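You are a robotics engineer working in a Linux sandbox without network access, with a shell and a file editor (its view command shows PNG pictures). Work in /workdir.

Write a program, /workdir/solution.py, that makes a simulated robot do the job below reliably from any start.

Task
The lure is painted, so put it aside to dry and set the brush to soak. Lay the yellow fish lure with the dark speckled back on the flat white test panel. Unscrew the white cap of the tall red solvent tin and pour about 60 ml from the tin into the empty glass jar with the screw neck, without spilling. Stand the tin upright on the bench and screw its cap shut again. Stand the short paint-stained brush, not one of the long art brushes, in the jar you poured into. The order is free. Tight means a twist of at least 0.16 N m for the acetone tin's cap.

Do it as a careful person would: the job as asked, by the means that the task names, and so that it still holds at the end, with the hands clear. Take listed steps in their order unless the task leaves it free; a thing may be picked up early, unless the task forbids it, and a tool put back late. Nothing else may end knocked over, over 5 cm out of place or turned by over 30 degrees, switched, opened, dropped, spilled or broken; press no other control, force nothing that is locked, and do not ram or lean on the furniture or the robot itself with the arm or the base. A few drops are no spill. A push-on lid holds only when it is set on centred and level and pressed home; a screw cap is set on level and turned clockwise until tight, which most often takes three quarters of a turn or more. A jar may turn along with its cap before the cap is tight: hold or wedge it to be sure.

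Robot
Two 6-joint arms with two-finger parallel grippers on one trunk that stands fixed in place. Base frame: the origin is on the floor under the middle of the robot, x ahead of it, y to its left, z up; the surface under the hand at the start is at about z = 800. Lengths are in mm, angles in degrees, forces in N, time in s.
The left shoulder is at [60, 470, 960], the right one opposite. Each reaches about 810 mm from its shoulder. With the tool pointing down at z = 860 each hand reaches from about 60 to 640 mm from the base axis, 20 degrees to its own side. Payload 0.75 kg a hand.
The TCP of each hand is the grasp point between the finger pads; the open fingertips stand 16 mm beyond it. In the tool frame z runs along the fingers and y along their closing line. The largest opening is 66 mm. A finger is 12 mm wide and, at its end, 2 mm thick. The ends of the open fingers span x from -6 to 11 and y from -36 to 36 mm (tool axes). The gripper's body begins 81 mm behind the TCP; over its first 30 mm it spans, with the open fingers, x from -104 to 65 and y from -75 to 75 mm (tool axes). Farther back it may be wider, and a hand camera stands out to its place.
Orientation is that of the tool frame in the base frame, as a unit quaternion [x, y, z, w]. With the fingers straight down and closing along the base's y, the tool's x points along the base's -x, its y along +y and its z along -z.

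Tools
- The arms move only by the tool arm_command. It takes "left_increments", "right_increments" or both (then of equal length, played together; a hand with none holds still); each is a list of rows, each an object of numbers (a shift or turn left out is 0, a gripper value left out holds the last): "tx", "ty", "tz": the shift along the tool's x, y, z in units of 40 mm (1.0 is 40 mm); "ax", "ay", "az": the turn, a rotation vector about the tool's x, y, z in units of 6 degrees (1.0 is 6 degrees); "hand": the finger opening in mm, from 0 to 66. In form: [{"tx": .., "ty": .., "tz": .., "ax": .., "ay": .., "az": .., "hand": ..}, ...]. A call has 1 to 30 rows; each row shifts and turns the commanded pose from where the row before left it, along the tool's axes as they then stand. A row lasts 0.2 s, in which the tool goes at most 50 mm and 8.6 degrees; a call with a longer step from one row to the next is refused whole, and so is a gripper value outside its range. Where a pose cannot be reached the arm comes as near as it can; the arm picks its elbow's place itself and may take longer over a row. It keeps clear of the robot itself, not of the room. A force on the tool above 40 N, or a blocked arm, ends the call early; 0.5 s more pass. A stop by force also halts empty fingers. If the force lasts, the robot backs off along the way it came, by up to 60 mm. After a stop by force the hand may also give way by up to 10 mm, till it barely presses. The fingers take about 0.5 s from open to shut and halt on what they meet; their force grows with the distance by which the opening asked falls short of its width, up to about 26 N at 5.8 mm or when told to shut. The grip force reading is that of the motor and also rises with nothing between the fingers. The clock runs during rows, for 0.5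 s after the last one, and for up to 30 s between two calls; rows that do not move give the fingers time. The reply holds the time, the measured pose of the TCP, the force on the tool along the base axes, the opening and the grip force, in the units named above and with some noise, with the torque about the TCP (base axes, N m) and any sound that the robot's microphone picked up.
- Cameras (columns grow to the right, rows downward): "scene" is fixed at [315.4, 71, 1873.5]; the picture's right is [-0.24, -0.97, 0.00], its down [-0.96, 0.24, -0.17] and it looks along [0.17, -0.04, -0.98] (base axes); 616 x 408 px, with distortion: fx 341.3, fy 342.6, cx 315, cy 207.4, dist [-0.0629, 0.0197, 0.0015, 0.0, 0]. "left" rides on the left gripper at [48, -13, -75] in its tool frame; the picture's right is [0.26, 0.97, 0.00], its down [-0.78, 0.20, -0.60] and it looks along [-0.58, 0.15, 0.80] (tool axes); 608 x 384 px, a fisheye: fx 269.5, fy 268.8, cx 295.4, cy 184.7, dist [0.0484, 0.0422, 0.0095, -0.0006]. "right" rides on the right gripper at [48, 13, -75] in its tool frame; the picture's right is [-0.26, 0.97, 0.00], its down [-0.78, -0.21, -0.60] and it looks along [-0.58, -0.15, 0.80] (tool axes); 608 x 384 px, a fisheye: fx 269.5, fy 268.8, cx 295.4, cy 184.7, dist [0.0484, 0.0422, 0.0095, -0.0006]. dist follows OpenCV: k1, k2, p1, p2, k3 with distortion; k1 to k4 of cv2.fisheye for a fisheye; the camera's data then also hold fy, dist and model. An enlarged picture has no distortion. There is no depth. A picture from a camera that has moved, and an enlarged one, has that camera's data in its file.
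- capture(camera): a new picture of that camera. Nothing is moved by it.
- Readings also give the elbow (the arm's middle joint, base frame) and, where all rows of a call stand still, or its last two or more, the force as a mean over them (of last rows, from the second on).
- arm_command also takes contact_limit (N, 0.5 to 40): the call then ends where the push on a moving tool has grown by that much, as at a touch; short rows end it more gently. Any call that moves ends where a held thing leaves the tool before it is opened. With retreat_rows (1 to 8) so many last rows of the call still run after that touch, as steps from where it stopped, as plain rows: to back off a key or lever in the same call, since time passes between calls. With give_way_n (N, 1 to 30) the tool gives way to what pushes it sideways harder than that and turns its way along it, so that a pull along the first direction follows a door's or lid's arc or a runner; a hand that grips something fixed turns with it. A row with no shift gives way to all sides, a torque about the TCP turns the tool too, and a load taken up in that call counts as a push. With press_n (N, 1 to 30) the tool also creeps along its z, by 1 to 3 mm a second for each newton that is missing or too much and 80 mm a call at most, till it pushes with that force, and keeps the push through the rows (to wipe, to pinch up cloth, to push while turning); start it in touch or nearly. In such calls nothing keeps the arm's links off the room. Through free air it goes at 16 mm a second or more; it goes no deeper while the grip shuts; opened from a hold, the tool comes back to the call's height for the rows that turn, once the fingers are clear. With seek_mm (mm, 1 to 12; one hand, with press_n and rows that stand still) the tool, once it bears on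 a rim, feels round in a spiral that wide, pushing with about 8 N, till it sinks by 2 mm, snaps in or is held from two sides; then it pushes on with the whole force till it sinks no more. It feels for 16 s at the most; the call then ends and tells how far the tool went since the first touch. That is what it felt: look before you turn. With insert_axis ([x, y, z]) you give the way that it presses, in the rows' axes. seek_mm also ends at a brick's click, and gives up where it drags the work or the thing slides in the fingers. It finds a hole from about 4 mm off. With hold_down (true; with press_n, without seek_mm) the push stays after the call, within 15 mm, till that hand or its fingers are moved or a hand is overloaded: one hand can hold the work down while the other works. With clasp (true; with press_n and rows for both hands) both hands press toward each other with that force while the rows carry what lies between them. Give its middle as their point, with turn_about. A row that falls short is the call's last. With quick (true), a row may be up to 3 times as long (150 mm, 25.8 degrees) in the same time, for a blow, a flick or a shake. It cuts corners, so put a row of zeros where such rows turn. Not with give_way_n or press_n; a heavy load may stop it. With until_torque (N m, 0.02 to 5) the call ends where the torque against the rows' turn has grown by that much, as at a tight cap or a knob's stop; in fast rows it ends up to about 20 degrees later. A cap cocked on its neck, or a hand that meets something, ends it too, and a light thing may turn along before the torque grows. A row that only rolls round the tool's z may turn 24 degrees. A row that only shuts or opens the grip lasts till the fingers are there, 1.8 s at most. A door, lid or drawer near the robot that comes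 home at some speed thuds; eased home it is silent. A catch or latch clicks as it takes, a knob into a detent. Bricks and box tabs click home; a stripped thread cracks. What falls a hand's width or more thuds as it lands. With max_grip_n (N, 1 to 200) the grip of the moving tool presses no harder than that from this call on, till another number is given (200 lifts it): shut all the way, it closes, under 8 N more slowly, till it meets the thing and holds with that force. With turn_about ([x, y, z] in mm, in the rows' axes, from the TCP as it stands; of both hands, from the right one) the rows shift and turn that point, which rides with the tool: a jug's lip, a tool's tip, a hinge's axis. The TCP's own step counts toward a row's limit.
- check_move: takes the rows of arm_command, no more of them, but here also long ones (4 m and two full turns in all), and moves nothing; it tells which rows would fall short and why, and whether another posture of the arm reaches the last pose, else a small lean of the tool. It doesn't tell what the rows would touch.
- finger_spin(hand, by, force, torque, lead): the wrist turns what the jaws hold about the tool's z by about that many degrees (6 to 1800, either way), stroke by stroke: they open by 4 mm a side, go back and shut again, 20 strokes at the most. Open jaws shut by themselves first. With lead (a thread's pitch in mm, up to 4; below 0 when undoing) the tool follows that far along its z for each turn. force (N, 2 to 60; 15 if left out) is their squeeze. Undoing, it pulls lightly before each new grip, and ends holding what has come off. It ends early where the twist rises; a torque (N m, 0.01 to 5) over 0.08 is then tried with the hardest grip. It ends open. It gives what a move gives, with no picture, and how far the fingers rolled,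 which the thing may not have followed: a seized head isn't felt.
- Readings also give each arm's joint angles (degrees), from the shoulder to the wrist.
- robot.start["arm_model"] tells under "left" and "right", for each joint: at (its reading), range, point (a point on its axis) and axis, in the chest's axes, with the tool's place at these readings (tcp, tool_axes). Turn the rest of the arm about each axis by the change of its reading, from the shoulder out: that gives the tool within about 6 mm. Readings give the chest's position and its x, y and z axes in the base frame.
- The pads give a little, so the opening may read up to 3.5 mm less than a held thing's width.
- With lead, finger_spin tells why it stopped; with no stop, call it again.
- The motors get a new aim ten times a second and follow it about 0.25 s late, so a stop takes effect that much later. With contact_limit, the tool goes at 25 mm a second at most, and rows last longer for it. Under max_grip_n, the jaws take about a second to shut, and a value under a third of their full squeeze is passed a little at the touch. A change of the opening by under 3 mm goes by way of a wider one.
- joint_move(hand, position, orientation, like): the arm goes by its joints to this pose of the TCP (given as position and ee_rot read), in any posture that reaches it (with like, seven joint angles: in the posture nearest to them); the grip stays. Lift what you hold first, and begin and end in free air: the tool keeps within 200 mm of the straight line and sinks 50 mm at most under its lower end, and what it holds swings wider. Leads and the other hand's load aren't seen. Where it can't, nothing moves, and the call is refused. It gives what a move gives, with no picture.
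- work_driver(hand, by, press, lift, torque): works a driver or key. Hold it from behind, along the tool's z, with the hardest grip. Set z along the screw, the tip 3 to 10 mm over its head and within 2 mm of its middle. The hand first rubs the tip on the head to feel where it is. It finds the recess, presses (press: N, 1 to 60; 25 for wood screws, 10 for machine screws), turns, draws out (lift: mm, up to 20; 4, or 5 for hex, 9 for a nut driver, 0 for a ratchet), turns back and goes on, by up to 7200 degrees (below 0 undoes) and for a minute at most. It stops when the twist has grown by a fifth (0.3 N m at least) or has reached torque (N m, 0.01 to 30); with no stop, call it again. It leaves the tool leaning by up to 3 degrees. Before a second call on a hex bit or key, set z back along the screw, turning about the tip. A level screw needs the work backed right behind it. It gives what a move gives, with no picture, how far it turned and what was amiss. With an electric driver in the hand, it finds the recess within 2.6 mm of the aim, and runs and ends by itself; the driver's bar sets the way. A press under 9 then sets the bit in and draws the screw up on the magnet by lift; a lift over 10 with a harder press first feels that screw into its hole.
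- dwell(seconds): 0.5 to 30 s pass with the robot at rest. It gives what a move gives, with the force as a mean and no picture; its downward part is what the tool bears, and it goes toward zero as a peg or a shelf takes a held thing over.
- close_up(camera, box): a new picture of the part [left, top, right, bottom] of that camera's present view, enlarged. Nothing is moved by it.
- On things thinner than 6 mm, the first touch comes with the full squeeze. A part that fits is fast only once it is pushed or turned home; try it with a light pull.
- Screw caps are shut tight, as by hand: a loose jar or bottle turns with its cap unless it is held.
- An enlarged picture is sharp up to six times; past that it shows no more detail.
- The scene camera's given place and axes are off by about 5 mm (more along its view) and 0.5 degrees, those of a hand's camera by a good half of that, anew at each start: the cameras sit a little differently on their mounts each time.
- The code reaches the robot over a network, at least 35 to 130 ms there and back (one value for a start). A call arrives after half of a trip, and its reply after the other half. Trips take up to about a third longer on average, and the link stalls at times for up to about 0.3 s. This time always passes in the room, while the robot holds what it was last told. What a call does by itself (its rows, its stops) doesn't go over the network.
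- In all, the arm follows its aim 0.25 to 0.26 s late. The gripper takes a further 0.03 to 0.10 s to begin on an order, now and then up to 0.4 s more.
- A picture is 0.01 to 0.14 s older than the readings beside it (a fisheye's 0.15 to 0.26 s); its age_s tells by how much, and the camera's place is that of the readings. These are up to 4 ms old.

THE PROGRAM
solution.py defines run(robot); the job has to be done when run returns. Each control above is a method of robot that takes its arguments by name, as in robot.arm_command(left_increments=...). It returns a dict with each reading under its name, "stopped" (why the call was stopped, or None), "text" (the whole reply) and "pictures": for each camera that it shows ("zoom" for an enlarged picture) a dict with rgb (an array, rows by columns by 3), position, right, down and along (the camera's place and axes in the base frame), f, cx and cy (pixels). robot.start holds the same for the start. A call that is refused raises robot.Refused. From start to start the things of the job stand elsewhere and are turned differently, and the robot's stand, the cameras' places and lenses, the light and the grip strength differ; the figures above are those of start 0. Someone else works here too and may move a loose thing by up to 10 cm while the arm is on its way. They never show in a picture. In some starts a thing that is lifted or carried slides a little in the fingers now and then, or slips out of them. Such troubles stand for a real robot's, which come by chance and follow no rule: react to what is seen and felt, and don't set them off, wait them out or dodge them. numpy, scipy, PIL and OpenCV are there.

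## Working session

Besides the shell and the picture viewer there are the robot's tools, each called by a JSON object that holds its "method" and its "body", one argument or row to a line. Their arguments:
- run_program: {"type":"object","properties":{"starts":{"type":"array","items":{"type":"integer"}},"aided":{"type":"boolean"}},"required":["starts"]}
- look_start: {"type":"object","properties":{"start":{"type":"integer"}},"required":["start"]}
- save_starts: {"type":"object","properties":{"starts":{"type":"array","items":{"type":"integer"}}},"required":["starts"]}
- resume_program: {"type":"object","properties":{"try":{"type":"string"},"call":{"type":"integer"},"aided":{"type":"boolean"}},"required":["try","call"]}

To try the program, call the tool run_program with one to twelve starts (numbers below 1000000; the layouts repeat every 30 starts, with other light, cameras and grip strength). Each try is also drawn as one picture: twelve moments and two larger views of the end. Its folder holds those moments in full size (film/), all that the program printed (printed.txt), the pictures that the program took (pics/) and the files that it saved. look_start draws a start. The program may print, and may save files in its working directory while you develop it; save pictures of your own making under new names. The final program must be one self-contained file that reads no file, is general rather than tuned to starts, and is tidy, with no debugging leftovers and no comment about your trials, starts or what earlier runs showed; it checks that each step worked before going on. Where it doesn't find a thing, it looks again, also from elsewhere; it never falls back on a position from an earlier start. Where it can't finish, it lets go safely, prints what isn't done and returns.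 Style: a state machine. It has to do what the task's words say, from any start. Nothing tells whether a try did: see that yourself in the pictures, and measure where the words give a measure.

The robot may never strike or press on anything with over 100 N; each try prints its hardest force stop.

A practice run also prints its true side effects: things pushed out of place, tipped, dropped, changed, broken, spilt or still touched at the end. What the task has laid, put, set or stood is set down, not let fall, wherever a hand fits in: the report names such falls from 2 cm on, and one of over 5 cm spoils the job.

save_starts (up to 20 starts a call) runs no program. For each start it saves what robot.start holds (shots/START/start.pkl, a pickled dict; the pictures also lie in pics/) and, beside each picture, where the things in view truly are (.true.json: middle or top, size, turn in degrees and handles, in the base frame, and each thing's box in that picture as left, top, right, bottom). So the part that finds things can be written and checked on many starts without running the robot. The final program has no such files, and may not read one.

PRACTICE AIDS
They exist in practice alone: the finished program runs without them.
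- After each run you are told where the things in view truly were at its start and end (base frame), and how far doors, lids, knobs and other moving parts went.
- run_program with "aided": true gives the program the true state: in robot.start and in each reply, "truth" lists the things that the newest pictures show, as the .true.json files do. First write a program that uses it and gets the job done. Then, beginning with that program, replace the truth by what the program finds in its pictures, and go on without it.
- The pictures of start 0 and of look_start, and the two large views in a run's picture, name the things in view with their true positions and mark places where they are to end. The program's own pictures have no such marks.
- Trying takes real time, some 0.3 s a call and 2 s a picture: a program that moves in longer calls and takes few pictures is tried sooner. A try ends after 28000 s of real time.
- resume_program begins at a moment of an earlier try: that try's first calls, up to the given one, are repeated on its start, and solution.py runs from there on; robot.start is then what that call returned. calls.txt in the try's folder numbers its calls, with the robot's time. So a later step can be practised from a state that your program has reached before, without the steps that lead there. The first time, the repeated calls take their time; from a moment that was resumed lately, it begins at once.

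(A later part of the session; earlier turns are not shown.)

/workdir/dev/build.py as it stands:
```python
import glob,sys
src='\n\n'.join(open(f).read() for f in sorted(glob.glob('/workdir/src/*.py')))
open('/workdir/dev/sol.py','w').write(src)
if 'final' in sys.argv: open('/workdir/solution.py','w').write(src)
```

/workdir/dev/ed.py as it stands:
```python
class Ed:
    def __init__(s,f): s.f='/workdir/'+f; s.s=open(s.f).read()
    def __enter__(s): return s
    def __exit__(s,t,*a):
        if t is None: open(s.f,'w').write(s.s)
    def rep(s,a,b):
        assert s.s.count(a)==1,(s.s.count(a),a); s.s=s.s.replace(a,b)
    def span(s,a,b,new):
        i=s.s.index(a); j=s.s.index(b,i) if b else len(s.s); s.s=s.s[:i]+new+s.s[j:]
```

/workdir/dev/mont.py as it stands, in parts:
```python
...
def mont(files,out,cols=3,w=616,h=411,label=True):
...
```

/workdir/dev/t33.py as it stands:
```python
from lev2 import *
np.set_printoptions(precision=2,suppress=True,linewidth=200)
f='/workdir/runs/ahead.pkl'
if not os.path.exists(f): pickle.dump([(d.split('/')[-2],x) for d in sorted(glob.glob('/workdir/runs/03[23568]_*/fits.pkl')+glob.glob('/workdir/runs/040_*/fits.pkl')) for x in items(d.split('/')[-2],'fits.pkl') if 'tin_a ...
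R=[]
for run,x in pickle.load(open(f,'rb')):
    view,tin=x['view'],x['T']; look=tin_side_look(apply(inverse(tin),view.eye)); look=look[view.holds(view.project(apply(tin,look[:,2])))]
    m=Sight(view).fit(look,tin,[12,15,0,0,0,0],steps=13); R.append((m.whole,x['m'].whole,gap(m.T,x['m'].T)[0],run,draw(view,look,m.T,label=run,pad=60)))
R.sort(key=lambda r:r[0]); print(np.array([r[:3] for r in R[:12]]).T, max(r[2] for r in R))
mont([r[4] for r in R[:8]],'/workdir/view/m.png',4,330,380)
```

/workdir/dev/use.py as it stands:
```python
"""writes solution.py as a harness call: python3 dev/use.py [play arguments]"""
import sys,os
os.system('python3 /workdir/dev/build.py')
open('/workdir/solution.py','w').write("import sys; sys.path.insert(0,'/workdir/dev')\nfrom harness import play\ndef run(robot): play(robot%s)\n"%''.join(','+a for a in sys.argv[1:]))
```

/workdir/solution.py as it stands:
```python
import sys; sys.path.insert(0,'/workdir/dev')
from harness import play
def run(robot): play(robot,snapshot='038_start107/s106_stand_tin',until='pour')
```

```bash
cd /workdir && cut -c1-170 runs/041_start107/out.txt | sed 's/ cap\[.*//' | head -50
```

```text
0  lure[683,279,814,-19,2] panel[676,282,802,-21,0] tin[377,-36,887,-29,3] jar[431,-133,850,-85,0] brush[387,-59,803,6,16]
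STATE stand_tin call 106 t 197.4 cpu 1
TROUBLE stand_tin the right hand has lost its load
STATE take_tin call 106 t 197.4 cpu 1
  107 203 go/travel l p[ 229.8  561.8 1111.2] e2.2 q[ -28  -30  108    0  101 -113] w29.5 F13/7 M0.03/0.01
  108 204 touch/move r p[360.7 -51.7 965.1] e55.4 q[ 58  20 128  10 -60  -2] w23.6 F37/36 M0.02/0.16 
  109 205 touch/move r p[360.8 -51.7 965. ] e58.3 q[ 58  20 128  10 -60  -2] w23.6 F39/38 M0.02/-0.10 brush[387,-59,803,7,16]
  110 206 release/ease r p[361.  -51.7 965.4] e0.5 q[ 58  20 128  11 -60  -3] w23.6 F9/-2 M0.01/0.13 tin[377,-36,887,-30,3]e[21,21,-80]
  111 208 let_go_of_tin/release/grip r p[361.  -51.7 965.9] e1.0 q[ 58  20 128  11 -60  -3] w66.0 F10/-8 M0.02/0.00 tin[378,-32,886,-30,0]e[22,25,-81]
  112 210 let_go_of_tin/move r p[ 305.4 -115.6  963.3] e2.6 q[ 61  12 146  13 -69  -2] w66.0 F15/-10 M0.03/0.13 
  113 212 go/travel r p[ 445.4 -248.1  965. ] e6.3 q[ 30  -3 134   4 -13   2] w66.0 F12/-12 M0.04/-0.09 
  114 213 park/go/travel/jump r p[ 456.8 -344.1  983.8] e104.1 q[ 16  -9 128   7  15  -2] w66.0 F11/-10 M0.01/-0.02
  115 216 go/travel r p[ 230.4 -560.6 1108.6] e1.6 q[-28 -30 109   0 100  -2] w66.0 F9/-8 M0.02/0.00 
    search open tin ['0.80', '0.02', '0.01', '0.00'] [374.2 -30.2] 0 err 
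  117 218 take_tin/grip r p[ 230.4 -560.7 1109. ] e1.3 q[-28 -30 109   0 101  -2] w66.0 F8/-6 M-0.01/-0.03 
  118 221 go/travel r p[ 455.3 -274.9 1071.5] e4.5 q[ 24 -14 121  19  16  -4] w66.0 F8/8 M0.00/0.12
  119 223 take_tin/go/travel/jump r p[ 442.6 -186.6 1058.5] e94.7 q[ 38  -7 124  31  -9 -11] w66.0 F6/6 M0.02/0.24 
  120 226 go/travel r p[304.1 -80.  884.1] e2.4 q[ 74  28 133  43 -69 -11] w66.0 F7/6 M0.04/0.08 
  121 look take_tin/tin_ahead right marks 0
    fit take_tin/tin_ahead 0.75 1.00 [372.3 -31.8 800. ] d [-2.5 -0.3  0.   0.   0.   0. ]
  122 228 take_tin/move r p[331.7 -61.6 884.5] e1.6 q[ 70  30 128  40 -65 -13] w66.0 F13/7 M0.02/-0.21
  123 look take_tin/tin_ahead right marks 0
    fit take_tin/tin_ahead 0.66 1.00 [373.1 -31.3 800. ] d [ 0.9 -0.   0.   0.   0.   0. ]
  124 229 settle/nudge r p[332.6 -59.1 883.3] e1.4 q[ 70  30 127  39 -65 -13] w66.0 F12/7 M0.02/-0.13 
  125 231 take_tin/move r p[377.4 -28.9 883.8] e1.2 q[ 65  34 117  36 -59 -15] w66.0 F13/6 M0.02/-0.19 
  126 233 take_tin/clasp/grip r p[377.8 -27.8 883.7] e0.5 q[ 65  34 117  36 -59 -15] w47.7 F10/7 M0.05/0.02
  127 look take_tin/ground_tin/carry_tin/label_top right marks 0
    LABEL 124.0
  128 235 ground_tin/carry_tin r p[380.1 -28.8 904.1] e2.5 q[ 64  31 117  37 -56 -17] w47.7 F18/-14 M-0.01/-0.01 tin[380,-33,907,-30,0]e[5,-1,1] brush[387,-60,803,7,16] 
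  129 look take_tin/ground_tin/carry_tin/label_top right marks 0
    LABEL 124.0
  130 237 ground_tin/carry_tin r p[366.6  49.4 904. ] e2.1 q[ 66  36 105  29 -47 -16] w47.7 F15/4 M0.00/-0.19 tin[368,45,906,-19,0]e[5,0,0]
  131 look take_tin/ground_tin/carry_tin/label_top right marks 0
    LABEL 124.0
  132 238 ground_tin/carry_tin r p[356.3 126.8 903.8] e3.3 q[ 66  44  89  18 -37 -11] w47.7 F18/3 M0.00/-0.15 tin[358,122,906,-8,0]e[5,0,0] 
  133 look take_tin/ground_tin/carry_tin/label_top right marks 0
    LABEL 124.0
  134 240 ground_tin/carry_tin r p[348.3 203.8 902.1] e3.0 q[ 67  54  67  -1 -24   2] w47.7 F25/4 M0.01/-0.03 tin[351,198,904,3,0]e[5,0,0] 
  135 look take_tin/ground_tin/carry_tin/label_top right marks 0
    LABEL 125.0
  136 242 ground_tin/nudge r p[348.  207.4 893.2] e2.5 q[ 67  56  65  -2 -25   3] w47.7 F20/5 M0.03/-0.01 tin[351,202,895,3,0]e[5,0,0] 
  137 243 touch/move r p[348.3 208.1 889.8] e2.7 q[ 67  57  65  -2 -25   3] w47.7 F23/7 M-0.04/0.01 tin[351,202,892,3,0]e[5,-1,0] 
  138 244 touch/move r p[348.2 208.1 888.5] e3.7 q[ 67  57  65  -2 -25   3] w47.7 F16/6 M0.01/-0.05 tin[351,203,890,3,0]e[5,0,-1] 
  139 244 touch/move r p[348.2 207.7 884.2] e2.6 q[ 67  57  65  -2 -26   3] w47.7 F20/6 M0.00/0.05 tin[351,202,886,3,0]e[5,0,0] 
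  140 245 touch/move r p[348.2 207.9 884.3] e5.1 q[ 67  58  65  -2 -26   3] w47.7 F18/7 M-0.06/-0.07 
  141 246 touch/move r p[348.2 208.2 884.4] e8.0 q[ 67  58  65  -2 -26   3] w47.7 F22/8 M0.00/-0.03 tin[351,203,886,3,1]e[5,0,-1] 
  142 247 release/ease r p[348.3 208.2 884.5] e1.0 q[ 67  58  65  -2 -26   3] w47.7 F20/-9 M0.03/-0.02 
  143 248 regrip_tin/release/grip r p[348.4 208.  884.6] e1.2 q[ 67  58  65  -2 -26   3] w59.7 F19/-8 M0.01/-0.05 tin[351,204,886,3,0]e[5,1,-1] 
  144 250 regrip_tin/clasp/grip r p[348.1 208.2 884.7] e0.9 q[ 67  58  65  -2 -26   3] w47.9 F17/-3 M0.02/-0.06 tin[352,203,886,3,0] 
  145 250 touch/move r p[348.2 208.1 884.7] e3.7 q[ 67  58  65  -2 -27   3] w47.9 F18/6 M-0.01/0.07 
```

```bash
cd /workdir/dev && cat >> t33.py <<'E'
R.sort(key=lambda r:-r[2]); print([r[:4] for r in R[:6]])
mont([r[4] for r in R[:4]],'/workdir/view/m.png',4,330,380)
E
python3 t33.py
```

```text
[[0.52 0.54 0.55 0.55 0.56 0.56 0.57 0.57 0.57 0.57 0.57 0.57]
 [0.58 0.57 0.56 0.59 0.57 0.62 0.62 0.57 0.6  0.59 0.6  0.57]
 [0.16 0.05 0.13 0.18 0.09 0.16 0.43 0.   0.   0.21 0.02 0.41]] 16.503250252909453
[(np.float64(0.6294256760074701), np.float64(0.6092014635027007), np.float64(16.503250252909453), '033_start63'), (np.float64(0.8877997281064317), np.float64(0.9134328843227046), np.float64(1.7989827084095602), '035_start81'), (np.float64(0.8427891729081497), np.float64(0.8719462922481572), np.float64(1.0582224851726405), '035_start84'), (np.float64(0.834436321572171), np.float64(0.8569001695013461), np.float64(1.01597976303967), '035_start79'), (np.float64(0.7442958987576447), np.float64(0.8068992561160676), np.float64(1.0083573895202607), '035_start83'), (np.float64(0.6292316404288079), np.float64(0.6474017119772314), np.float64(0.8783089420336382), '036_start88')]
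```

View /workdir/view/m.png

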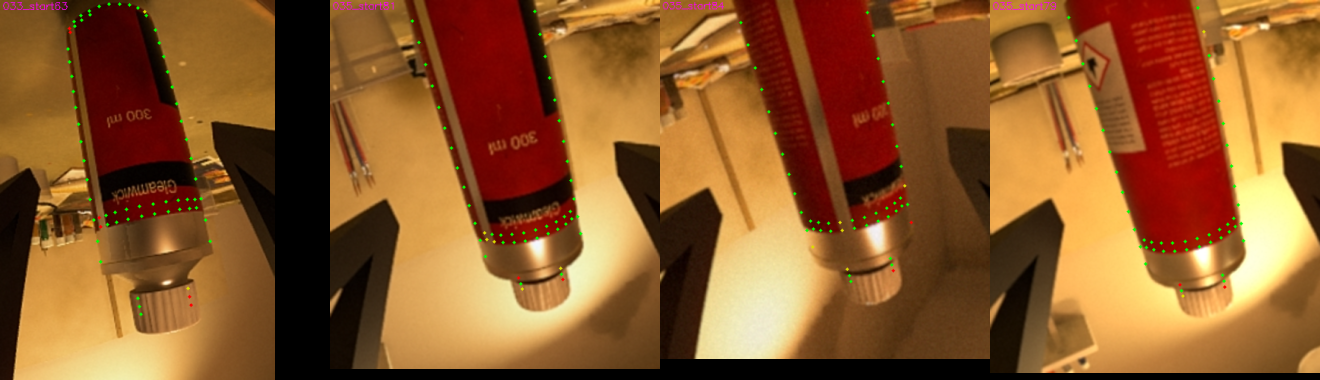

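```bash
cd /workdir && grep "fit take_tin/tin_ahead" runs/033_start63/out.txt; python3 dev/use.py
```

```text
    fit take_tin/tin_ahead 0.74 1.00 [284.6  13.2 800. ] d [-1.1  0.   0.   0.   0.   0. ]
    fit take_tin/tin_ahead 0.61 1.00 [295.3  25.9 800. ] d [16.5  1.4  0.   0.   0.   0. ]
    fit take_tin/tin_ahead 0.63 1.00 [293.6 144.7 800. ] d [-1.   0.9  0.   0.   0.   0. ]
    fit take_tin/tin_ahead 0.62 1.00 [293.8 144.9 800. ] d [ 0.3 -0.1  0.   0.   0.   0. ]
```

{"method": "run_program", "body": {
  "starts": [100,107,112,113,114,115,116,117,118,119,120,121],
  "aided": true
}}

```text
start 100: the program ran to its end; ended at 919 s after 666 calls; force stops 0; side effects: none; picture: runs/042_start100/film.png
truly, at the start (base frame, mm): yellow zander lure middle [337.0, 280.0, 810.0], turned -148.0 degrees; white test panel middle [493.0, 232.0, 802.0], turned -160.0 degrees; acetone tin middle [385.0, -91.0, 886.0], turned 180.0 degrees; waste paint jar middle [423.0, -295.0, 850.0], turned -107.0 degrees; painting bench top top [695.0, 250.0, 800.0], turned -90.0 degrees; stained paint brush middle [306.0, -102.0, 803.0], turned -86.0 degrees; acetone tin's cap middle [385.0, -91.0, 965.0], turned 180.0 degrees; plastic mixing cup middle [535.0, 15.0, 821.0], turned -90.0 degrees; china pot of red paint middle [540.0, -90.0, 815.0], turned -90.0 degrees; plastic mixing cup middle [580.0, 70.0, 821.0], turned -90.0 degrees; plastic mixing cup middle [600.0, -10.0, 821.0], turned -90.0 degrees
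truly, at the end (base frame, mm): yellow zander lure middle [497.0, 233.0, 814.0], turned 20.0 degrees; white test panel middle [493.0, 232.0, 802.0], turned -160.0 degrees; acetone tin middle [318.0, 88.0, 886.0], turned -164.0 degrees; waste paint jar middle [423.0, -295.0, 850.0], turned -107.0 degrees; painting bench top top [695.0, 250.0, 800.0], turned -90.0 degrees; stained paint brush middle [427.0, -292.0, 863.0], turned -165.0 degrees
leave_brush: the brush does not show in the jar
The jar holds about 61 ml.

start 107: the program ran to its end; ended at 839 s after 584 calls; force stops 0; side effects: none; picture: runs/042_start107/film.png
truly, at the start (base frame, mm): yellow zander lure middle [511.0, 289.0, 810.0], turned -95.0 degrees; white test panel middle [676.0, 282.0, 802.0], turned -21.0 degrees; acetone tin middle [373.0, 134.0, 886.0], turned -12.0 degrees; waste paint jar middle [431.0, -133.0, 850.0], turned -85.0 degrees; painting bench top top [745.0, 300.0, 800.0], turned -90.0 degrees; stained paint brush middle [391.0, -34.0, 803.0], turned -33.0 degrees; acetone tin's cap middle [373.0, 134.0, 965.0], turned -12.0 degrees; rinsing tub's lid middle [673.0, 501.0, 887.0], turned -90.0 degrees; china pot of red paint middle [590.0, -40.0, 815.0], turned -90.0 degrees; plastic mixing cup middle [585.0, 65.0, 821.0], turned -90.0 degrees; rinsing tub middle [673.0, 501.0, 843.0], turned -90.0 degrees; plastic mixing cup middle [630.0, 120.0, 821.0], turned -90.0 degrees
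truly, at the end (base frame, mm): yellow zander lure middle [681.0, 277.0, 814.0], turned -33.0 degrees; white test panel middle [676.0, 282.0, 802.0], turned -21.0 degrees; acetone tin middle [387.0, 151.0, 886.0], turned -8.0 degrees; waste paint jar middle [431.0, -133.0, 850.0], turned -85.0 degrees; painting bench top top [745.0, 300.0, 800.0], turned -90.0 degrees; stained paint brush middle [434.0, -37.0, 803.0], turned -36.0 degrees
pour: the tin has slid in the fingers
pick_brush: the right arm was stopped in row 1 (right hand): the held thing left the tool; the commanded pose is now the measured one
pick_brush: the right hand has not got the brush
pick_brush: there is no way to pick up the brush
pick_brush: there is no way to pick up the brush
pick_brush: there is no way to pick up the brush
pick_brush: there is no way to pick up the brush
The jar holds about 64 ml.
Not done: standing the brush in the jar.

start 112: the program ran to its end; ended at 783 s after 608 calls; force stops 0; side effects: none; picture: runs/042_start112/film.png
truly, at the start (base frame, mm): yellow zander lure middle [322.0, 209.0, 810.0], turned 33.0 degrees; white test panel middle [548.0, 255.0, 802.0], turned 177.0 degrees; acetone tin middle [457.0, 122.0, 886.0], turned 65.0 degrees; waste paint jar middle [447.0, -101.0, 850.0], turned -35.0 degrees; painting bench top top [695.0, 250.0, 800.0], turned -90.0 degrees; stained paint brush middle [243.0, -322.0, 803.0], turned 91.0 degrees; acetone tin's cap middle [457.0, 122.0, 965.0], turned 65.0 degrees; plastic mixing cup middle [535.0, 15.0, 821.0], turned -90.0 degrees; china pot of red paint middle [540.0, -90.0, 815.0], turned -90.0 degrees; plastic mixing cup middle [600.0, -10.0, 821.0], turned -90.0 degrees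; plastic mixing cup middle [580.0, 70.0, 821.0], turned -90.0 degrees
truly, at the end (base frame, mm): yellow zander lure middle [555.0, 257.0, 814.0], turned -3.0 degrees; white test panel middle [548.0, 255.0, 802.0], turned 177.0 degrees; acetone tin middle [365.0, 123.0, 886.0], turned 82.0 degrees; waste paint jar middle [447.0, -101.0, 850.0], turned -34.0 degrees; painting bench top top [695.0, 250.0, 800.0], turned -90.0 degrees; stained paint brush middle [446.0, -98.0, 863.0], turned -171.0 degrees
pour: the tin has slid in the fingers
The jar holds about 69 ml.

start 113: the program ran to its end; ended at 891 s after 646 calls; force stops 0; side effects: none; picture: runs/042_start113/film.png
truly, at the start (base frame, mm): yellow zander lure middle [312.0, 181.0, 810.0], turned 40.0 degrees; white test panel middle [483.0, 195.0, 802.0], turned 152.0 degrees; acetone tin middle [385.0, 54.0, 886.0], turned -128.0 degrees; waste paint jar middle [427.0, -290.0, 850.0], turned 148.0 degrees; painting bench top top [695.0, 250.0, 800.0], turned -90.0 degrees; stained paint brush middle [273.0, -200.0, 803.0], turned -46.0 degrees; acetone tin's cap middle [385.0, 54.0, 965.0], turned -128.0 degrees; plastic mixing cup middle [535.0, 15.0, 821.0], turned -90.0 degrees; china pot of red paint middle [540.0, -90.0, 815.0], turned -90.0 degrees; plastic mixing cup middle [580.0, 70.0, 821.0], turned -90.0 degrees; plastic mixing cup middle [600.0, -10.0, 821.0], turned -90.0 degrees
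truly, at the end (base frame, mm): yellow zander lure middle [476.0, 200.0, 814.0], turned 152.0 degrees; white test panel middle [483.0, 195.0, 802.0], turned 152.0 degrees; acetone tin middle [383.0, 146.0, 886.0], turned -128.0 degrees; waste paint jar middle [427.0, -290.0, 850.0], turned 148.0 degrees; painting bench top top [695.0, 250.0, 800.0], turned -90.0 degrees; stained paint brush middle [438.0, -284.0, 861.0], turned -143.0 degrees
The jar holds about 65 ml.

start 114: the program ran to its end; ended at 838 s after 591 calls; force stops 0; side effects: none; picture: runs/042_start114/film.png
truly, at the start (base frame, mm): yellow zander lure middle [400.0, 225.0, 810.0], turned 10.0 degrees; white test panel middle [612.0, 189.0, 802.0], turned -167.0 degrees; acetone tin middle [449.0, 94.0, 886.0], turned 152.0 degrees; waste paint jar middle [437.0, -234.0, 850.0], turned -72.0 degrees; painting bench top top [695.0, 250.0, 800.0], turned -90.0 degrees; stained paint brush middle [250.0, -188.0, 803.0], turned -106.0 degrees; acetone tin's cap middle [449.0, 94.0, 965.0], turned 152.0 degrees; china pot of red paint middle [540.0, -90.0, 815.0], turned -90.0 degrees; plastic mixing cup middle [535.0, 15.0, 821.0], turned -90.0 degrees; plastic mixing cup middle [600.0, -10.0, 821.0], turned -90.0 degrees
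truly, at the end (base frame, mm): yellow zander lure middle [621.0, 186.0, 814.0], turned 0.0 degrees; white test panel middle [612.0, 189.0, 802.0], turned -167.0 degrees; acetone tin middle [351.0, 101.0, 886.0], turned 163.0 degrees; waste paint jar middle [437.0, -234.0, 850.0], turned -72.0 degrees; painting bench top top [695.0, 250.0, 800.0], turned -90.0 degrees; stained paint brush middle [441.0, -237.0, 863.0], turned -123.0 degrees; sponge middle [550.0, -440.0, 816.0]
The jar holds about 61 ml.

start 115: the program ran to its end; ended at 847 s after 599 calls; force stops 0; side effects: none; picture: runs/042_start115/film.png
truly, at the start (base frame, mm): yellow zander lure middle [374.0, 288.0, 810.0], turned -98.0 degrees; white test panel middle [550.0, 221.0, 802.0], turned 55.0 degrees; acetone tin middle [416.0, -17.0, 886.0], turned -58.0 degrees; waste paint jar middle [378.0, -315.0, 850.0], turned -8.0 degrees; painting bench top top [695.0, 250.0, 800.0], turned -90.0 degrees; stained paint brush middle [266.0, -252.0, 803.0], turned 70.0 degrees; acetone tin's cap middle [416.0, -17.0, 965.0], turned -58.0 degrees; china pot of red paint middle [540.0, -90.0, 815.0], turned -90.0 degrees; plastic mixing cup middle [535.0, 15.0, 821.0], turned -90.0 degrees; plastic mixing cup middle [580.0, 70.0, 821.0], turned -90.0 degrees; plastic mixing cup middle [600.0, -10.0, 821.0], turned -90.0 degrees
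truly, at the end (base frame, mm): yellow zander lure middle [555.0, 227.0, 814.0], turned 31.0 degrees; white test panel middle [549.0, 223.0, 802.0], turned 55.0 degrees; acetone tin middle [326.0, 89.0, 886.0], turned -44.0 degrees; waste paint jar middle [378.0, -315.0, 850.0], turned -8.0 degrees; painting bench top top [695.0, 250.0, 800.0], turned -90.0 degrees; stained paint brush middle [388.0, -310.0, 860.0], turned 176.0 degrees; sponge middle [550.0, -440.0, 816.0]
The jar holds about 66 ml.

start 116: the program ran to its end; ended at 856 s after 652 calls; force stops 0; side effects: none; picture: runs/042_start116/film.png
truly, at the start (base frame, mm): yellow zander lure middle [376.0, 155.0, 810.0], turned 63.0 degrees; white test panel middle [510.0, 263.0, 802.0], turned 158.0 degrees; acetone tin middle [382.0, 5.0, 886.0], turned 68.0 degrees; waste paint jar middle [488.0, -161.0, 850.0], turned -6.0 degrees; painting bench top top [745.0, 250.0, 800.0], turned -90.0 degrees; stained paint brush middle [315.0, -214.0, 803.0], turned 71.0 degrees; acetone tin's cap middle [382.0, 5.0, 965.0], turned 68.0 degrees; plastic mixing cup middle [585.0, 15.0, 821.0], turned -90.0 degrees; china pot of red paint middle [590.0, -90.0, 815.0], turned -90.0 degrees; plastic mixing cup middle [630.0, 70.0, 821.0], turned -90.0 degrees
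truly, at the end (base frame, mm): yellow zander lure middle [503.0, 267.0, 814.0], turned 158.0 degrees; white test panel middle [511.0, 264.0, 802.0], turned 158.0 degrees; acetone tin middle [436.0, 136.0, 886.0], turned 68.0 degrees; waste paint jar middle [488.0, -161.0, 850.0], turned -6.0 degrees; painting bench top top [745.0, 250.0, 800.0], turned -90.0 degrees; stained paint brush middle [486.0, -155.0, 863.0], turned -170.0 degrees
The jar holds about 62 ml.

start 117: the program ran to its end; ended at 817 s after 609 calls; force stops 0; side effects: none; picture: runs/042_start117/film.png
truly, at the start (base frame, mm): yellow zander lure middle [365.0, 245.0, 810.0], turned -156.0 degrees; white test panel middle [587.0, 170.0, 802.0], turned -20.0 degrees; acetone tin middle [340.0, -14.0, 886.0], turned -11.0 degrees; waste paint jar middle [448.0, -314.0, 850.0], turned 138.0 degrees; painting bench top top [695.0, 250.0, 800.0], turned -90.0 degrees; stained paint brush middle [299.0, -190.0, 803.0], turned -93.0 degrees; acetone tin's cap middle [340.0, -14.0, 965.0], turned -11.0 degrees; plastic mixing cup middle [535.0, 15.0, 821.0], turned -90.0 degrees; plastic mixing cup middle [580.0, 70.0, 821.0], turned -90.0 degrees; china pot of red paint middle [540.0, -90.0, 815.0], turned -90.0 degrees; plastic mixing cup middle [600.0, -10.0, 821.0], turned -90.0 degrees
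truly, at the end (base frame, mm): yellow zander lure middle [589.0, 168.0, 814.0], turned -19.0 degrees; white test panel middle [586.0, 170.0, 802.0], turned -21.0 degrees; acetone tin middle [371.0, 123.0, 886.0], turned -6.0 degrees; waste paint jar middle [448.0, -314.0, 850.0], turned 138.0 degrees; painting bench top top [695.0, 250.0, 800.0], turned -90.0 degrees; stained paint brush middle [449.0, -314.0, 863.0], turned 175.0 degrees; sponge middle [550.0, -440.0, 816.0]
The jar holds about 60 ml.

start 118: the program ran to its end; ended at 875 s after 663 calls; force stops 0; side effects: none; picture: runs/042_start118/film.png
truly, at the start (base frame, mm): yellow zander lure middle [318.0, 228.0, 810.0], turned 75.0 degrees; white test panel middle [467.0, 124.0, 802.0], turned 67.0 degrees; acetone tin middle [407.0, -55.0, 886.0], turned -17.0 degrees; waste paint jar middle [517.0, -281.0, 850.0], turned 129.0 degrees; painting bench top top [695.0, 250.0, 800.0], turned -90.0 degrees; stained paint brush middle [291.0, -114.0, 803.0], turned 166.0 degrees; acetone tin's cap middle [407.0, -55.0, 965.0], turned -17.0 degrees; china pot of red paint middle [540.0, -90.0, 815.0], turned -90.0 degrees; plastic mixing cup middle [535.0, 15.0, 821.0], turned -90.0 degrees; plastic mixing cup middle [580.0, 70.0, 821.0], turned -90.0 degrees; clean stirring stick middle [625.0, -130.0, 801.0], turned -94.0 degrees; plastic mixing cup middle [600.0, -10.0, 821.0], turned -90.0 degrees
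truly, at the end (base frame, mm): yellow zander lure middle [470.0, 133.0, 814.0], turned 68.0 degrees; white test panel middle [468.0, 124.0, 802.0], turned 67.0 degrees; acetone tin middle [344.0, 101.0, 886.0], turned -5.0 degrees; waste paint jar middle [517.0, -281.0, 850.0], turned 129.0 degrees; painting bench top top [695.0, 250.0, 800.0], turned -90.0 degrees; stained paint brush middle [519.0, -280.0, 863.0], turned -176.0 degrees; sponge middle [550.0, -440.0, 816.0]
truly, parts that move: outlet pressure needle turns from -135 (shut) to 135 (open) degrees: -63 at the start, -63 to -63 on the way, -63 at the end
take_tin: the tin has slid in the fingers
pour: the tin has slid in the fingers
pick_brush: the right hand has not got the brush
The jar holds about 60 ml.

start 119: the program ran to its end; ended at 888 s after 618 calls; force stops 0; side effects: none; picture: runs/042_start119/film.png
truly, at the start (base frame, mm): yellow zander lure middle [388.0, 98.0, 810.0], turned -159.0 degrees; white test panel middle [610.0, 166.0, 802.0], turned -101.0 degrees; acetone tin middle [450.0, -117.0, 886.0], turned 95.0 degrees; waste paint jar middle [519.0, -204.0, 850.0], turned -103.0 degrees; painting bench top top [695.0, 250.0, 800.0], turned -90.0 degrees; stained paint brush middle [338.0, -192.0, 803.0], turned -151.0 degrees; acetone tin's cap middle [450.0, -117.0, 965.0], turned 95.0 degrees; china pot of red paint middle [540.0, -90.0, 815.0], turned -90.0 degrees; plastic mixing cup middle [535.0, 15.0, 821.0], turned -90.0 degrees; plastic mixing cup middle [580.0, 70.0, 821.0], turned -90.0 degrees; plastic mixing cup middle [600.0, -10.0, 821.0], turned -90.0 degrees; clean stirring stick middle [625.0, -130.0, 801.0], turned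 -94.0 degrees
truly, at the end (base frame, mm): yellow zander lure middle [608.0, 174.0, 814.0], turned 113.0 degrees; white test panel middle [608.0, 164.0, 802.0], turned -101.0 degrees; acetone tin middle [327.0, 167.0, 886.0], turned 148.0 degrees; waste paint jar middle [519.0, -204.0, 850.0], turned -103.0 degrees; painting bench top top [695.0, 250.0, 800.0], turned -90.0 degrees; stained paint brush middle [527.0, -200.0, 860.0], turned -131.0 degrees; acetone tin's cap middle [327.0, 167.0, 965.0], turned 0.0 degrees
truly, parts that move: pressure regulator knob turns from 0 (shut) to 300 (open) degrees: 120 at the start, 120 to 120 on the way, 120 at the end; compressor's power switch turns from -12 (shut) to 12 (open) degrees: 12 at the start, 12 to 12 on the way, 12 at the end
pour: the tin has slid in the fingers
pick_brush: the right arm was stopped in row 1 (right hand): the held thing left the tool; the commanded pose is now the measured one
The jar holds about 61 ml.

start 120: the program ran to its end; ended at 958 s after 687 calls; force stops 0; side effects: none; picture: runs/042_start120/film.png
truly, at the start (base frame, mm): yellow zander lure middle [366.0, 123.0, 810.0], turned -96.0 degrees; white test panel middle [488.0, 220.0, 802.0], turned -50.0 degrees; acetone tin middle [358.0, -108.0, 886.0], turned 114.0 degrees; waste paint jar middle [496.0, -290.0, 850.0], turned 15.0 degrees; painting bench top top [695.0, 250.0, 800.0], turned -90.0 degrees; stained paint brush middle [335.0, -224.0, 803.0], turned 61.0 degrees; acetone tin's cap middle [358.0, -108.0, 965.0], turned 114.0 degrees; plastic mixing cup middle [535.0, 15.0, 821.0], turned -90.0 degrees; plastic mixing cup middle [580.0, 70.0, 821.0], turned -90.0 degrees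; china pot of red paint middle [540.0, -90.0, 815.0], turned -90.0 degrees; plastic mixing cup middle [600.0, -10.0, 821.0], turned -90.0 degrees
truly, at the end (base frame, mm): yellow zander lure middle [478.0, 228.0, 814.0], turned 131.0 degrees; white test panel middle [487.0, 219.0, 802.0], turned -50.0 degrees; acetone tin middle [297.0, 224.0, 886.0], turned 71.0 degrees; waste paint jar middle [496.0, -290.0, 850.0], turned 15.0 degrees; painting bench top top [695.0, 250.0, 800.0], turned -90.0 degrees; stained paint brush middle [499.0, -284.0, 863.0], turned 173.0 degrees; acetone tin's cap middle [297.0, 224.0, 965.0], turned -23.0 degrees
The jar holds about 57 ml.

start 121: the program ran to its end; ended at 830 s after 651 calls; force stops 0; side effects: none; picture: runs/042_start121/film.png
truly, at the start (base frame, mm): yellow zander lure middle [372.0, 299.0, 810.0], turned 167.0 degrees; white test panel middle [609.0, 158.0, 802.0], turned -79.0 degrees; acetone tin middle [375.0, 40.0, 886.0], turned -15.0 degrees; waste paint jar middle [377.0, -128.0, 850.0], turned -20.0 degrees; painting bench top top [695.0, 200.0, 800.0], turned -90.0 degrees; stained paint brush middle [329.0, -343.0, 803.0], turned -179.0 degrees; acetone tin's cap middle [375.0, 40.0, 965.0], turned -15.0 degrees; plastic mixing cup middle [535.0, -35.0, 821.0], turned -90.0 degrees; china pot of red paint middle [540.0, -140.0, 815.0], turned -90.0 degrees; plastic mixing cup middle [580.0, 20.0, 821.0], turned -90.0 degrees; plastic mixing cup middle [600.0, -60.0, 821.0], turned -90.0 degrees; rinsing tub's lid middle [623.0, 401.0, 887.0], turned -90.0 degrees
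truly, at the end (base frame, mm): yellow zander lure middle [611.0, 150.0, 814.0], turned -67.0 degrees; white test panel middle [607.0, 157.0, 802.0], turned -79.0 degrees; acetone tin middle [299.0, 110.0, 886.0], turned 17.0 degrees; waste paint jar middle [377.0, -128.0, 850.0], turned -20.0 degrees; painting bench top top [695.0, 200.0, 800.0], turned -90.0 degrees; stained paint brush middle [376.0, -123.0, 863.0], turned -147.0 degrees; sponge middle [550.0, -490.0, 816.0]; sanding block middle [555.0, 640.0, 815.0], turned -78.0 degrees
The jar holds about 69 ml.
```

```bash
cd /workdir; grep STATE runs/042_start113/out.txt | awk '{printf "%s:%s ",$2,$4}'; echo; grep -n "to_pour\|done.add" src/40_job.py; grep GAUGE runs/042_start113/out.txt | awk '{printf "%s@%s ",$2,$5}' | tr -d '[,'
```

```text
calibrate:0 find_lure:39 pick_lure:41 lay_lure:50 find_lure:57 take_tin:60 uncap:89 pour:114 stand_tin:176 take_tin:201 uncap:220 pour:220 stand_tin:244 take_tin:269 uncap:288 pour:288 stand_tin:312 take_tin:337 uncap:356 pour:356 stand_tin:380 take_tin:404 uncap:423 pour:423 stand_tin:447 take_tin:471 uncap:490 pour:490 stand_tin:514 take_tin:539 uncap:559 seat_cap:559 tighten:581 leave_tin:604 pick_brush:615 soak_brush:634 leave_brush:639 let_go:645 
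236:        self.done.add("lure")
274:    to_pour = True  # whether the pouring still lies ahead
405:        self.done.add("tin")
456:                return "pour" if self.to_pour else "seat_cap"
512:                self.done.add("cap")
585:                self.to_pour = False
618:        self.done.add("pour")
631:        if self.to_pour:
722:        self.done.add("brush")
0.0@68.1 0.0@73.4 0.0@77.1 0.0@79.5 0.0@80.9 0.0@82.6 0.0@84.0 0.0@85.6 21.9@87.0 30.0@88.3 46.5@89.8 54.6@89.8 56.8@90.4 65.2@90.4 64.5@86.6 0.0@55.9 0.0@56.1 0.0@55.6 0.0@56.0 0.0@55.7 
```

```bash
cd /workdir && python3 - <<'E'
import sys; sys.path.insert(0,'/workdir/dev')
from ed import Ed
with Ed('src/40_job.py') as e:
    e.rep('''        self.done.add("pour")
''','''        self.done.add("pour")
        self.to_pour = False
''')
E
for d in runs/042_*; do echo -n "$(basename $d | cut -c10-): "; grep LABEL $d/out.txt | awk '{print $2}' | sort -n | uniq -c | awk '{printf "%dx%d ",$1,$2}'; echo; done; for s in 107 112 118 119; do grep -B4 "TROUBLE.*slid" runs/042_start$s/out.txt | grep -v "look\|capture" | cut -c1-170 | sed 's/ cap\[.*//'; done; echo; grep -A200 -m1 "STATE pick_brush" runs/042_start107/out.txt | grep -v "touch/move\|search jar" | cut -c1-190 | head -60
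```

```text
100: 1x115 2x116 2x122 1x123 31x124 18x125 7x129 9x130 6x149 
107: 1x88 2x121 2x122 2x123 6x124 31x125 15x126 4x129 5x130 
112: 1x87 1x123 16x124 10x125 10x126 6x127 4x129 2x130 
113: 1x124 20x125 41x126 18x127 1x128 1x129 6x130 
114: 2x123 9x124 28x125 19x126 14x127 4x128 
115: 1x125 22x126 26x127 7x128 12x129 6x130 3x131 
116: 17x126 15x127 18x128 21x129 2x130 6x131 3x132 
117: 4x124 22x125 17x126 41x127 4x128 
118: 1x83 1x97 1x126 15x127 31x128 12x129 8x130 1x131 1x132 6x133 4x134 1x135 
119: 1x85 1x120 2x121 2x122 4x123 7x124 19x125 13x126 9x127 4x128 1x129 6x130 5x131 1x132 
120: 2x119 5x120 1x121 1x123 24x124 41x125 18x126 3x127 2x129 6x130 
121: 5x123 3x124 9x125 14x126 18x127 5x128 3x130 2x131 1x133 4x134 
    LABEL 125.0
  265 400 pour/carry_tin r p[370.7 138.  933.2] e5.9 q[ 63  42  85  -1 -31   2] w47.2 F22/-11 M0.00/-0.02 tin[374,135,897,-8,5]e[6,2,-37] 
    LABEL 88.0
TROUBLE pour the tin has slid in the fingers
    LABEL 124.0
  450 557 pour/carry_tin r p[364.9 126.5 923.1] e10.8 q[ 62  42  89   3 -34   3] w47.4 F16/-10 M-0.02/-0.03 tin[368,125,888,80,5]e[6,4,-38] 
    LABEL 87.0
TROUBLE pour the tin has slid in the fingers
    LABEL 127.0
  73 121 ground_tin/carry_tin r p[408.4 -47.3 910.2] e7.0 q[ 51  28 120  -1 -55  -1] w47.2 F12/-5 M-0.01/-0.08 tin[411,-51,886,-20,1]e[7,2,-26]
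    LABEL 97.0
TROUBLE take_tin the tin has slid in the fingers
--
    LABEL 128.0
  144 225 pour/carry_tin r p[347.8 114.4 925.1] e11.9 q[ 64  39  94  -2 -42   0] w47.2 F19/-4 M0.03/-0.01 tin[350,111,886,-5,0]e[6,2,-41] 
    LABEL 83.0
TROUBLE pour the tin has slid in the fingers
  478 691 pour/carry_tin r p[319.5 162.1 926.8] e12.4 q[ 68  44  85  -2 -33  -3] w46.9 F19/-4 M0.00/0.07 tin[319,157,887,148,4]e[2,1,-41] 
    LABEL 85.0
TROUBLE pour the tin has slid in the fingers

STATE pick_brush call 533 t 780.1 cpu 41
    search brush ['0.89', '0.12', '0.00'] [388.5 -31.6] -33 err [-2.5  2.4]
  537 782 pick_brush/grip r p[ 229.9 -559.  1108.6] e1.7 q[-27 -31 109   0 101   2] w21.7 F11/4 M0.03/0.04 
  538 788 go/travel r p[346.2  -5.5 885. ] e2.1 q[ 70  49  53 -33  86 108] w21.7 F24/0 M0.02/-0.15 
  539 look pick_brush right marks 17
    fit pick_brush/confirm/shows 0.72 0.93 [388.7 -34.1 800. ] d [ 1.5 -2.   0.   0.   0.   0.7]
  540 791 sink/move r p[345.5  -7.9 829.1] e2.8 q[ 70  52  58 -33  79 113] w21.7 F7/6 M0.01/-0.27 
  541 792 sink/nudge r p[347.9  -7.9 818.5] e1.3 q[ 70  53  58 -34  78 113] w21.7 F6/5 M-0.01/-0.23 
  547 797 pick_brush/ease r p[348.5  -7.7 818.2] e0.3 q[ 70  53  58 -34  78 113] w21.7 F27/-7 M-0.02/0.04 
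  548 798 pick_brush/clasp/grip r p[348.2  -7.7 818.4] e0.5 q[ 70  53  58 -34  78 113] w2.8 F24/-0 M0.02/0.04 brush[391,-33,803,-32,0] 
  549 800 pick_brush/move r p[347.3  -7.1 886.1] e2.5 q[ 70  48  54 -33  85 108] w0.0 F9/-9 M-0.02/0.20 brush[366,-18,809,-33,5]e[-22,15,-61] 
STATE soak_brush call 549 t 800.5 cpu 42
STATE pick_brush call 549 t 800.5 cpu 42
  550 802 release/ease r p[347.2  -5.5 889.3] e4.2 q[ 70  48  54 -33  86 107] w0.0 F3/-0 M0.08/0.02 brush[366,-18,803,-33,9]e[-21,14,-70] row 1 (right hand): the held thing left the tool
TROUBLE pick_brush the right arm was stopped in row 1 (right hand): the held thing left the tool; the commanded pose is now the measured one
STATE pick_brush call 550 t 801.5 cpu 42
  551 802 withdraw/release/ease/jump r p[346.3  -5.8 888.9] e0.7 q[ 70  48  54 -33  86 107] w0.0 F15/-3 M0.06/0.24 
  552 804 withdraw/release/grip r p[346.2  -6.  888.4] e0.8 q[ 70  48  54 -33  86 107] w20.0 F3/-0 M0.05/-0.05 
  553 810 go/travel r p[ 232.4 -557.3 1111. ] e3.8 q[-27 -30 108   0 101 108] w20.0 F13/6 M0.06/-0.01 
    search brush ['0.83', '0.07', '0.01'] [362.8 -16.1] -33 err [-3.2  1.9]
  557 812 pick_brush/grip r p[ 231.7 -556.6 1110.4] e3.9 q[-27 -31 109   0 101 108] w22.0 F12/7 M0.00/0.05 
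  558 818 go/travel r p[321.7   9.1 884.1] e1.6 q[ 72  50  50 -32  88 110] w22.0 F25/-0 M0.05/-0.07 
  559 look pick_brush right marks 17
    fit pick_brush/confirm/shows 0.71 0.93 [363.4 -19.1 800. ] d [ 2.1 -2.2  0.   0.   0.   1. ]
  560 820 sink/move r p[320.3   5.5 827.5] e2.5 q[ 73  53  56 -33  81 114] w22.0 F5/4 M0.08/-0.25 brush[434,-37,803,-36,9] 
  561 821 sink/nudge r p[320.6   5.  818.2] e2.2 q[ 73  54  56 -33  81 114] w21.4 F25/7 M0.00/-0.09 
  567 827 pick_brush/ease r p[320.2   6.1 818.7] e1.5 q[ 73  54  56 -33  81 114] w22.0 F17/-6 M0.05/-0.14 
  568 828 pick_brush/clasp/grip r p[320.3   6.3 819. ] e1.7 q[ 73  54  56 -33  81 114] w0.0 F14/-5 M0.06/-0.07 
  569 829 pick_brush/clasp/grip r p[320.4   6.5 819.6] e2.2 q[ 73  54  56 -33  81 114] w22.0 F17/-6 M0.01/-0.15 
TROUBLE pick_brush the right hand has not got the brush
STATE pick_brush call 569 t 829.3 cpu 43
  570 830 rise/move r p[319.5   7.1 838.3] e1.6 q[ 73  53  54 -32  83 113] w22.0 F9/-8 M0.05/0.20 
  571 836 go/travel r p[ 229.1 -561.7 1106.7] e3.6 q[-29 -31 110   0 100 114] w22.0 F13/6 M0.07/-0.09 
    search brush ['0.05', '0.01', '0.00'] [382.4  -3.3] -32 err [-51.6  33.7]
    search brush ['0.83', '0.09', '0.09', '0.02'] [431.6 -36.6] -36 err [-2.4  0.4]
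TROUBLE pick_brush there is no way to pick up the brush
STATE pick_brush call 575 t 836.3 cpu 43
    search brush ['0.86', '0.05', '0.01', '0.01'] [431.7 -35.7] -36 err [-2.3  1.3]
TROUBLE pick_brush there is no way to pick up the brush
STATE pick_brush call 578 t 836.3 cpu 44
    search brush ['0.85', '0.19', '0.00'] [431.7 -35.6] -36 err [-2.3  1.4]
TROUBLE pick_brush there is no way to pick up the brush
STATE pick_brush call 581 t 836.3 cpu 44
    search brush ['0.85', '0.06', '0.00', '0.00'] [431.7 -35.6] -36 err [-2.3  1.4]
TROUBLE pick_brush there is no way to pick up the brush
STATE let_go call 584 t 836.3 cpu 44
END {'lure', 'tin', 'cap', 'pour'} call 584
```

```bash
cd /workdir && grep -A200 -m1 "STATE soak_brush" runs/042_start100/out.txt | grep -v "touch/move" | cut -c1-190 | head -40; for d in runs/042_*; do echo -n "$(basename $d | cut -c10-): "; grep GAUGE $d/out.txt | awk '{printf "%s@%s ",$2,$5}' | tr -d '[,' | sed 's/0.0@[0-9.]* //g'; echo; done
```

```text
STATE soak_brush call 620 t 856.2 cpu 44
  621 860 go/travel r p[389.8 -99.4 994.2] e1.6 q[ 45   3 116  44  10 129] w2.4 F16/-2 M-0.05/0.29 brush[404,-79,942,49,96]e[18,26,-7] 
  622 861 soak_brush/go/travel/jump r p[ 421.  -181.3 1018.3] e92.3 q[ 41  -6 128  54  -9 127] w2.4 F15/-3 M0.00/0.26 brush[447,-160,970,34,106]e[25,20,-3] 
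  623 863 go/travel r p[ 426.  -296.1 1024.3] e2.1 q[ 36 -14 139  66 -28 123] w2.4 F15/-1 M-0.03/0.28 brush[462,-285,980,11,112]e[30,10,1] 
    fit soak_brush/confirm/shows 0.48 1.00 [ 422.5 -294.8  800. ] d [ 0.6 -0.6  0.   0.   0.   0. ]
  625 866 soak_brush/move r p[ 417.1 -293.4  915.2] e5.3 q[ 38   6 148  38 -49 160] w2.4 F11/9 M0.00/0.00 brush[472,-277,883,13,138]e[49,15,13] 
STATE leave_brush call 625 t 866.1 cpu 44
  626 867 leave_brush/grip r p[ 416.2 -293.9  912.9] e3.0 q[ 38   7 148  38 -49 160] w18.4 F6/5 M-0.02/-0.02 brush[428,-251,803,-19,9]e[6,41,-65] 
  627 870 leave_brush/move r p[ 385.7 -299.9  991.1] e2.1 q[ 42 -16 149  60 -36 134] w18.4 F10/-10 M0.00/-0.15 
  628 872 go/travel r p[ 411.  -298.5 1011. ] e2.8 q[ 29 -18 142  48 -10 136] w18.4 F9/-7 M0.01/-0.28 
  629 873 park/go/travel/jump r p[ 418.1 -329.8 1030.4] e37.4 q[ 16 -21 134  40  16 133] w18.4 F10/-10 M-0.04/-0.19 
  630 876 go/travel r p[ 230.5 -560.  1108.7] e1.4 q[-29 -30 109   2 102 135] w18.4 F10/-10 M0.01/0.07 
TROUBLE leave_brush the brush does not show in the jar
STATE pick_brush call 631 t 875.7 cpu 44
    search jar ['0.72', '0.00', '0.00', '0.00'] [ 421.9 -294.5] 0 err [-1.1  0.5]
    search brush ['0.79', '0.47', '0.41', '0.31'] [ 426.9 -251.6] -20 err [-1.1 -0.6]
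  643 879 pick_brush/grip r p[ 230.  -561.  1109.8] e0.9 q[-29 -30 109   2 102 135] w22.4 F7/-7 M-0.02/-0.06 
  644 885 go/travel r p[ 380.3 -233.5  884.6] e2.6 q[ 51  11 118 -43  48  97] w22.4 F5/5 M-0.01/-0.29 
  645 look pick_brush right marks 18
    fit pick_brush/confirm/shows 0.74 0.94 [ 428.4 -252.5  800. ] d [ 1.7 -0.4  0.   0.   0.   1.7]
  646 887 sink/move r p[ 383.1 -237.6  828.2] e0.4 q[ 50  19 122 -52  40 107] w22.4 F7/5 M0.05/-0.27 
  647 888 sink/nudge r p[ 383.4 -237.3  820.7] e1.6 q[ 50  20 122 -54  39 109] w22.4 F6/6 M0.00/-0.23 
  656 895 pick_brush/ease r p[ 383.2 -237.2  817.9] e0.3 q[ 50  20 122 -55  39 111] w22.8 F5/-3 M-0.01/-0.14 
  657 896 pick_brush/clasp/grip r p[ 383.4 -236.5  817.9] e0.4 q[ 50  20 122 -55  38 111] w2.8 F4/0 M0.02/-0.06 brush[429,-248,804,-18,1] 
  658 898 pick_brush/move r p[ 381.9 -237.8  885.3] e3.2 q[ 50  10 120 -44  46  95] w2.8 F11/-10 M0.03/0.18 brush[429,-250,870,-18,1]e[2,4,0] 
STATE soak_brush call 658 t 897.9 cpu 46
  659 900 rise/move r p[ 380.7 -240.1  942.6] e3.7 q[ 50   4 116 -37  54  86] w2.8 F9/-9 M-0.01/0.21 brush[427,-253,928,-18,1]e[2,3,1] 
  660 906 go/travel r p[ 407.5 -300.1 1028.9] e0.3 q[  36  -19  133  -58   25 -112] w2.8 F13/2 M-0.02/-0.38 brush[425,-297,983,-3,91]e[3,-2,2] 
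    fit soak_brush/confirm/shows 0.57 1.00 [ 422.1 -294.5  800. ] d [0.2 0.  0.  0.  0.  0. ]
  662 909 soak_brush/move r p[ 407.8 -298.9  914.6] e0.6 q[  36   -3  144 -121   25  -43] w2.8 F7/6 M0.01/0.10 brush[426,-292,869,47,91]e[4,2,2] 
STATE leave_brush call 662 t 909.4 cpu 46
  663 911 leave_brush/grip r p[ 407.9 -298.7  913.7] e0.8 q[  36   -2  144 -122   26  -42] w17.6 F7/7 M-0.04/0.12 brush[427,-292,863,102,90]e[5,2,-3] 
  664 914 leave_brush/move r p[ 376.9 -304.9  991.7] e2.6 q[ 39 -21 142 -73  24 -93] w17.6 F10/-9 M-0.04/0.31 brush[427,-292,863,-165,90] 
  665 919 go/travel r p[ 229.7 -560.  1109.4] e0.6 q[-29 -31 109   2 102 -93] w17.6 F11/-10 M-0.03/0.00 
STATE let_go call 666 t 919.0 cpu 46
END {'brush', 'lure', 'tin', 'pour', 'cap'} call 666
100: 22.6@86.9 33.1@88.0 47.2@89.6 51.8@89.5 59.2@90.1 60.6@86.0 
107: 21.9@86.9 31.4@87.9 45.8@89.3 55.7@89.7 63.5@90.1 64.2@86.2 
112: 7.8@85.5 23.6@87.0 37.4@88.5 46.9@89.0 58.9@89.3 56.1@85.4 68.8@89.4 69.1@85.1 
113: 21.9@87.0 346.5@89.8 54.6@89.8 56.8@90.4 65.2@90.4 64.5@86.6 
114: 22.2@87.2 37.4@88.2 49.7@88.9 52.2@89.0 56.4@89.8 65.6@89.8 60.6@85.5 
115: 28.9@86.9 342.3@89.0 45.5@89.4 56.8@89.8 70.5@90.8 65.6@86.1 
116: 22.6@86.9 33.5@88.0 52.9@89.3 56.4@89.8 67.0@89.8 61.7@86.0 
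117: 15.5@87.0 30.7@88.5 46.2@89.5 56.1@90.0 60.3@90.0 59.6@85.9 
118: 11.3@85.5 16.9@86.7 30.3@88.3 46.2@89.5 53.9@89.9 63.5@90.1 59.9@86.2 
119: 26.1@87.2 339.5@89.1 49.7@90.1 63.5@90.2 61.0@86.0 
120: 26.1@86.9 34.2@87.6 45.5@88.8 55.0@89.4 58.5@89.4 57.5@85.3 
121: 19.7@87.3 38.8@88.6 47.6@88.6 47.2@89.1 57.1@90.1 56.4@86.0 68.0@89.8 69.5@85.7 
```

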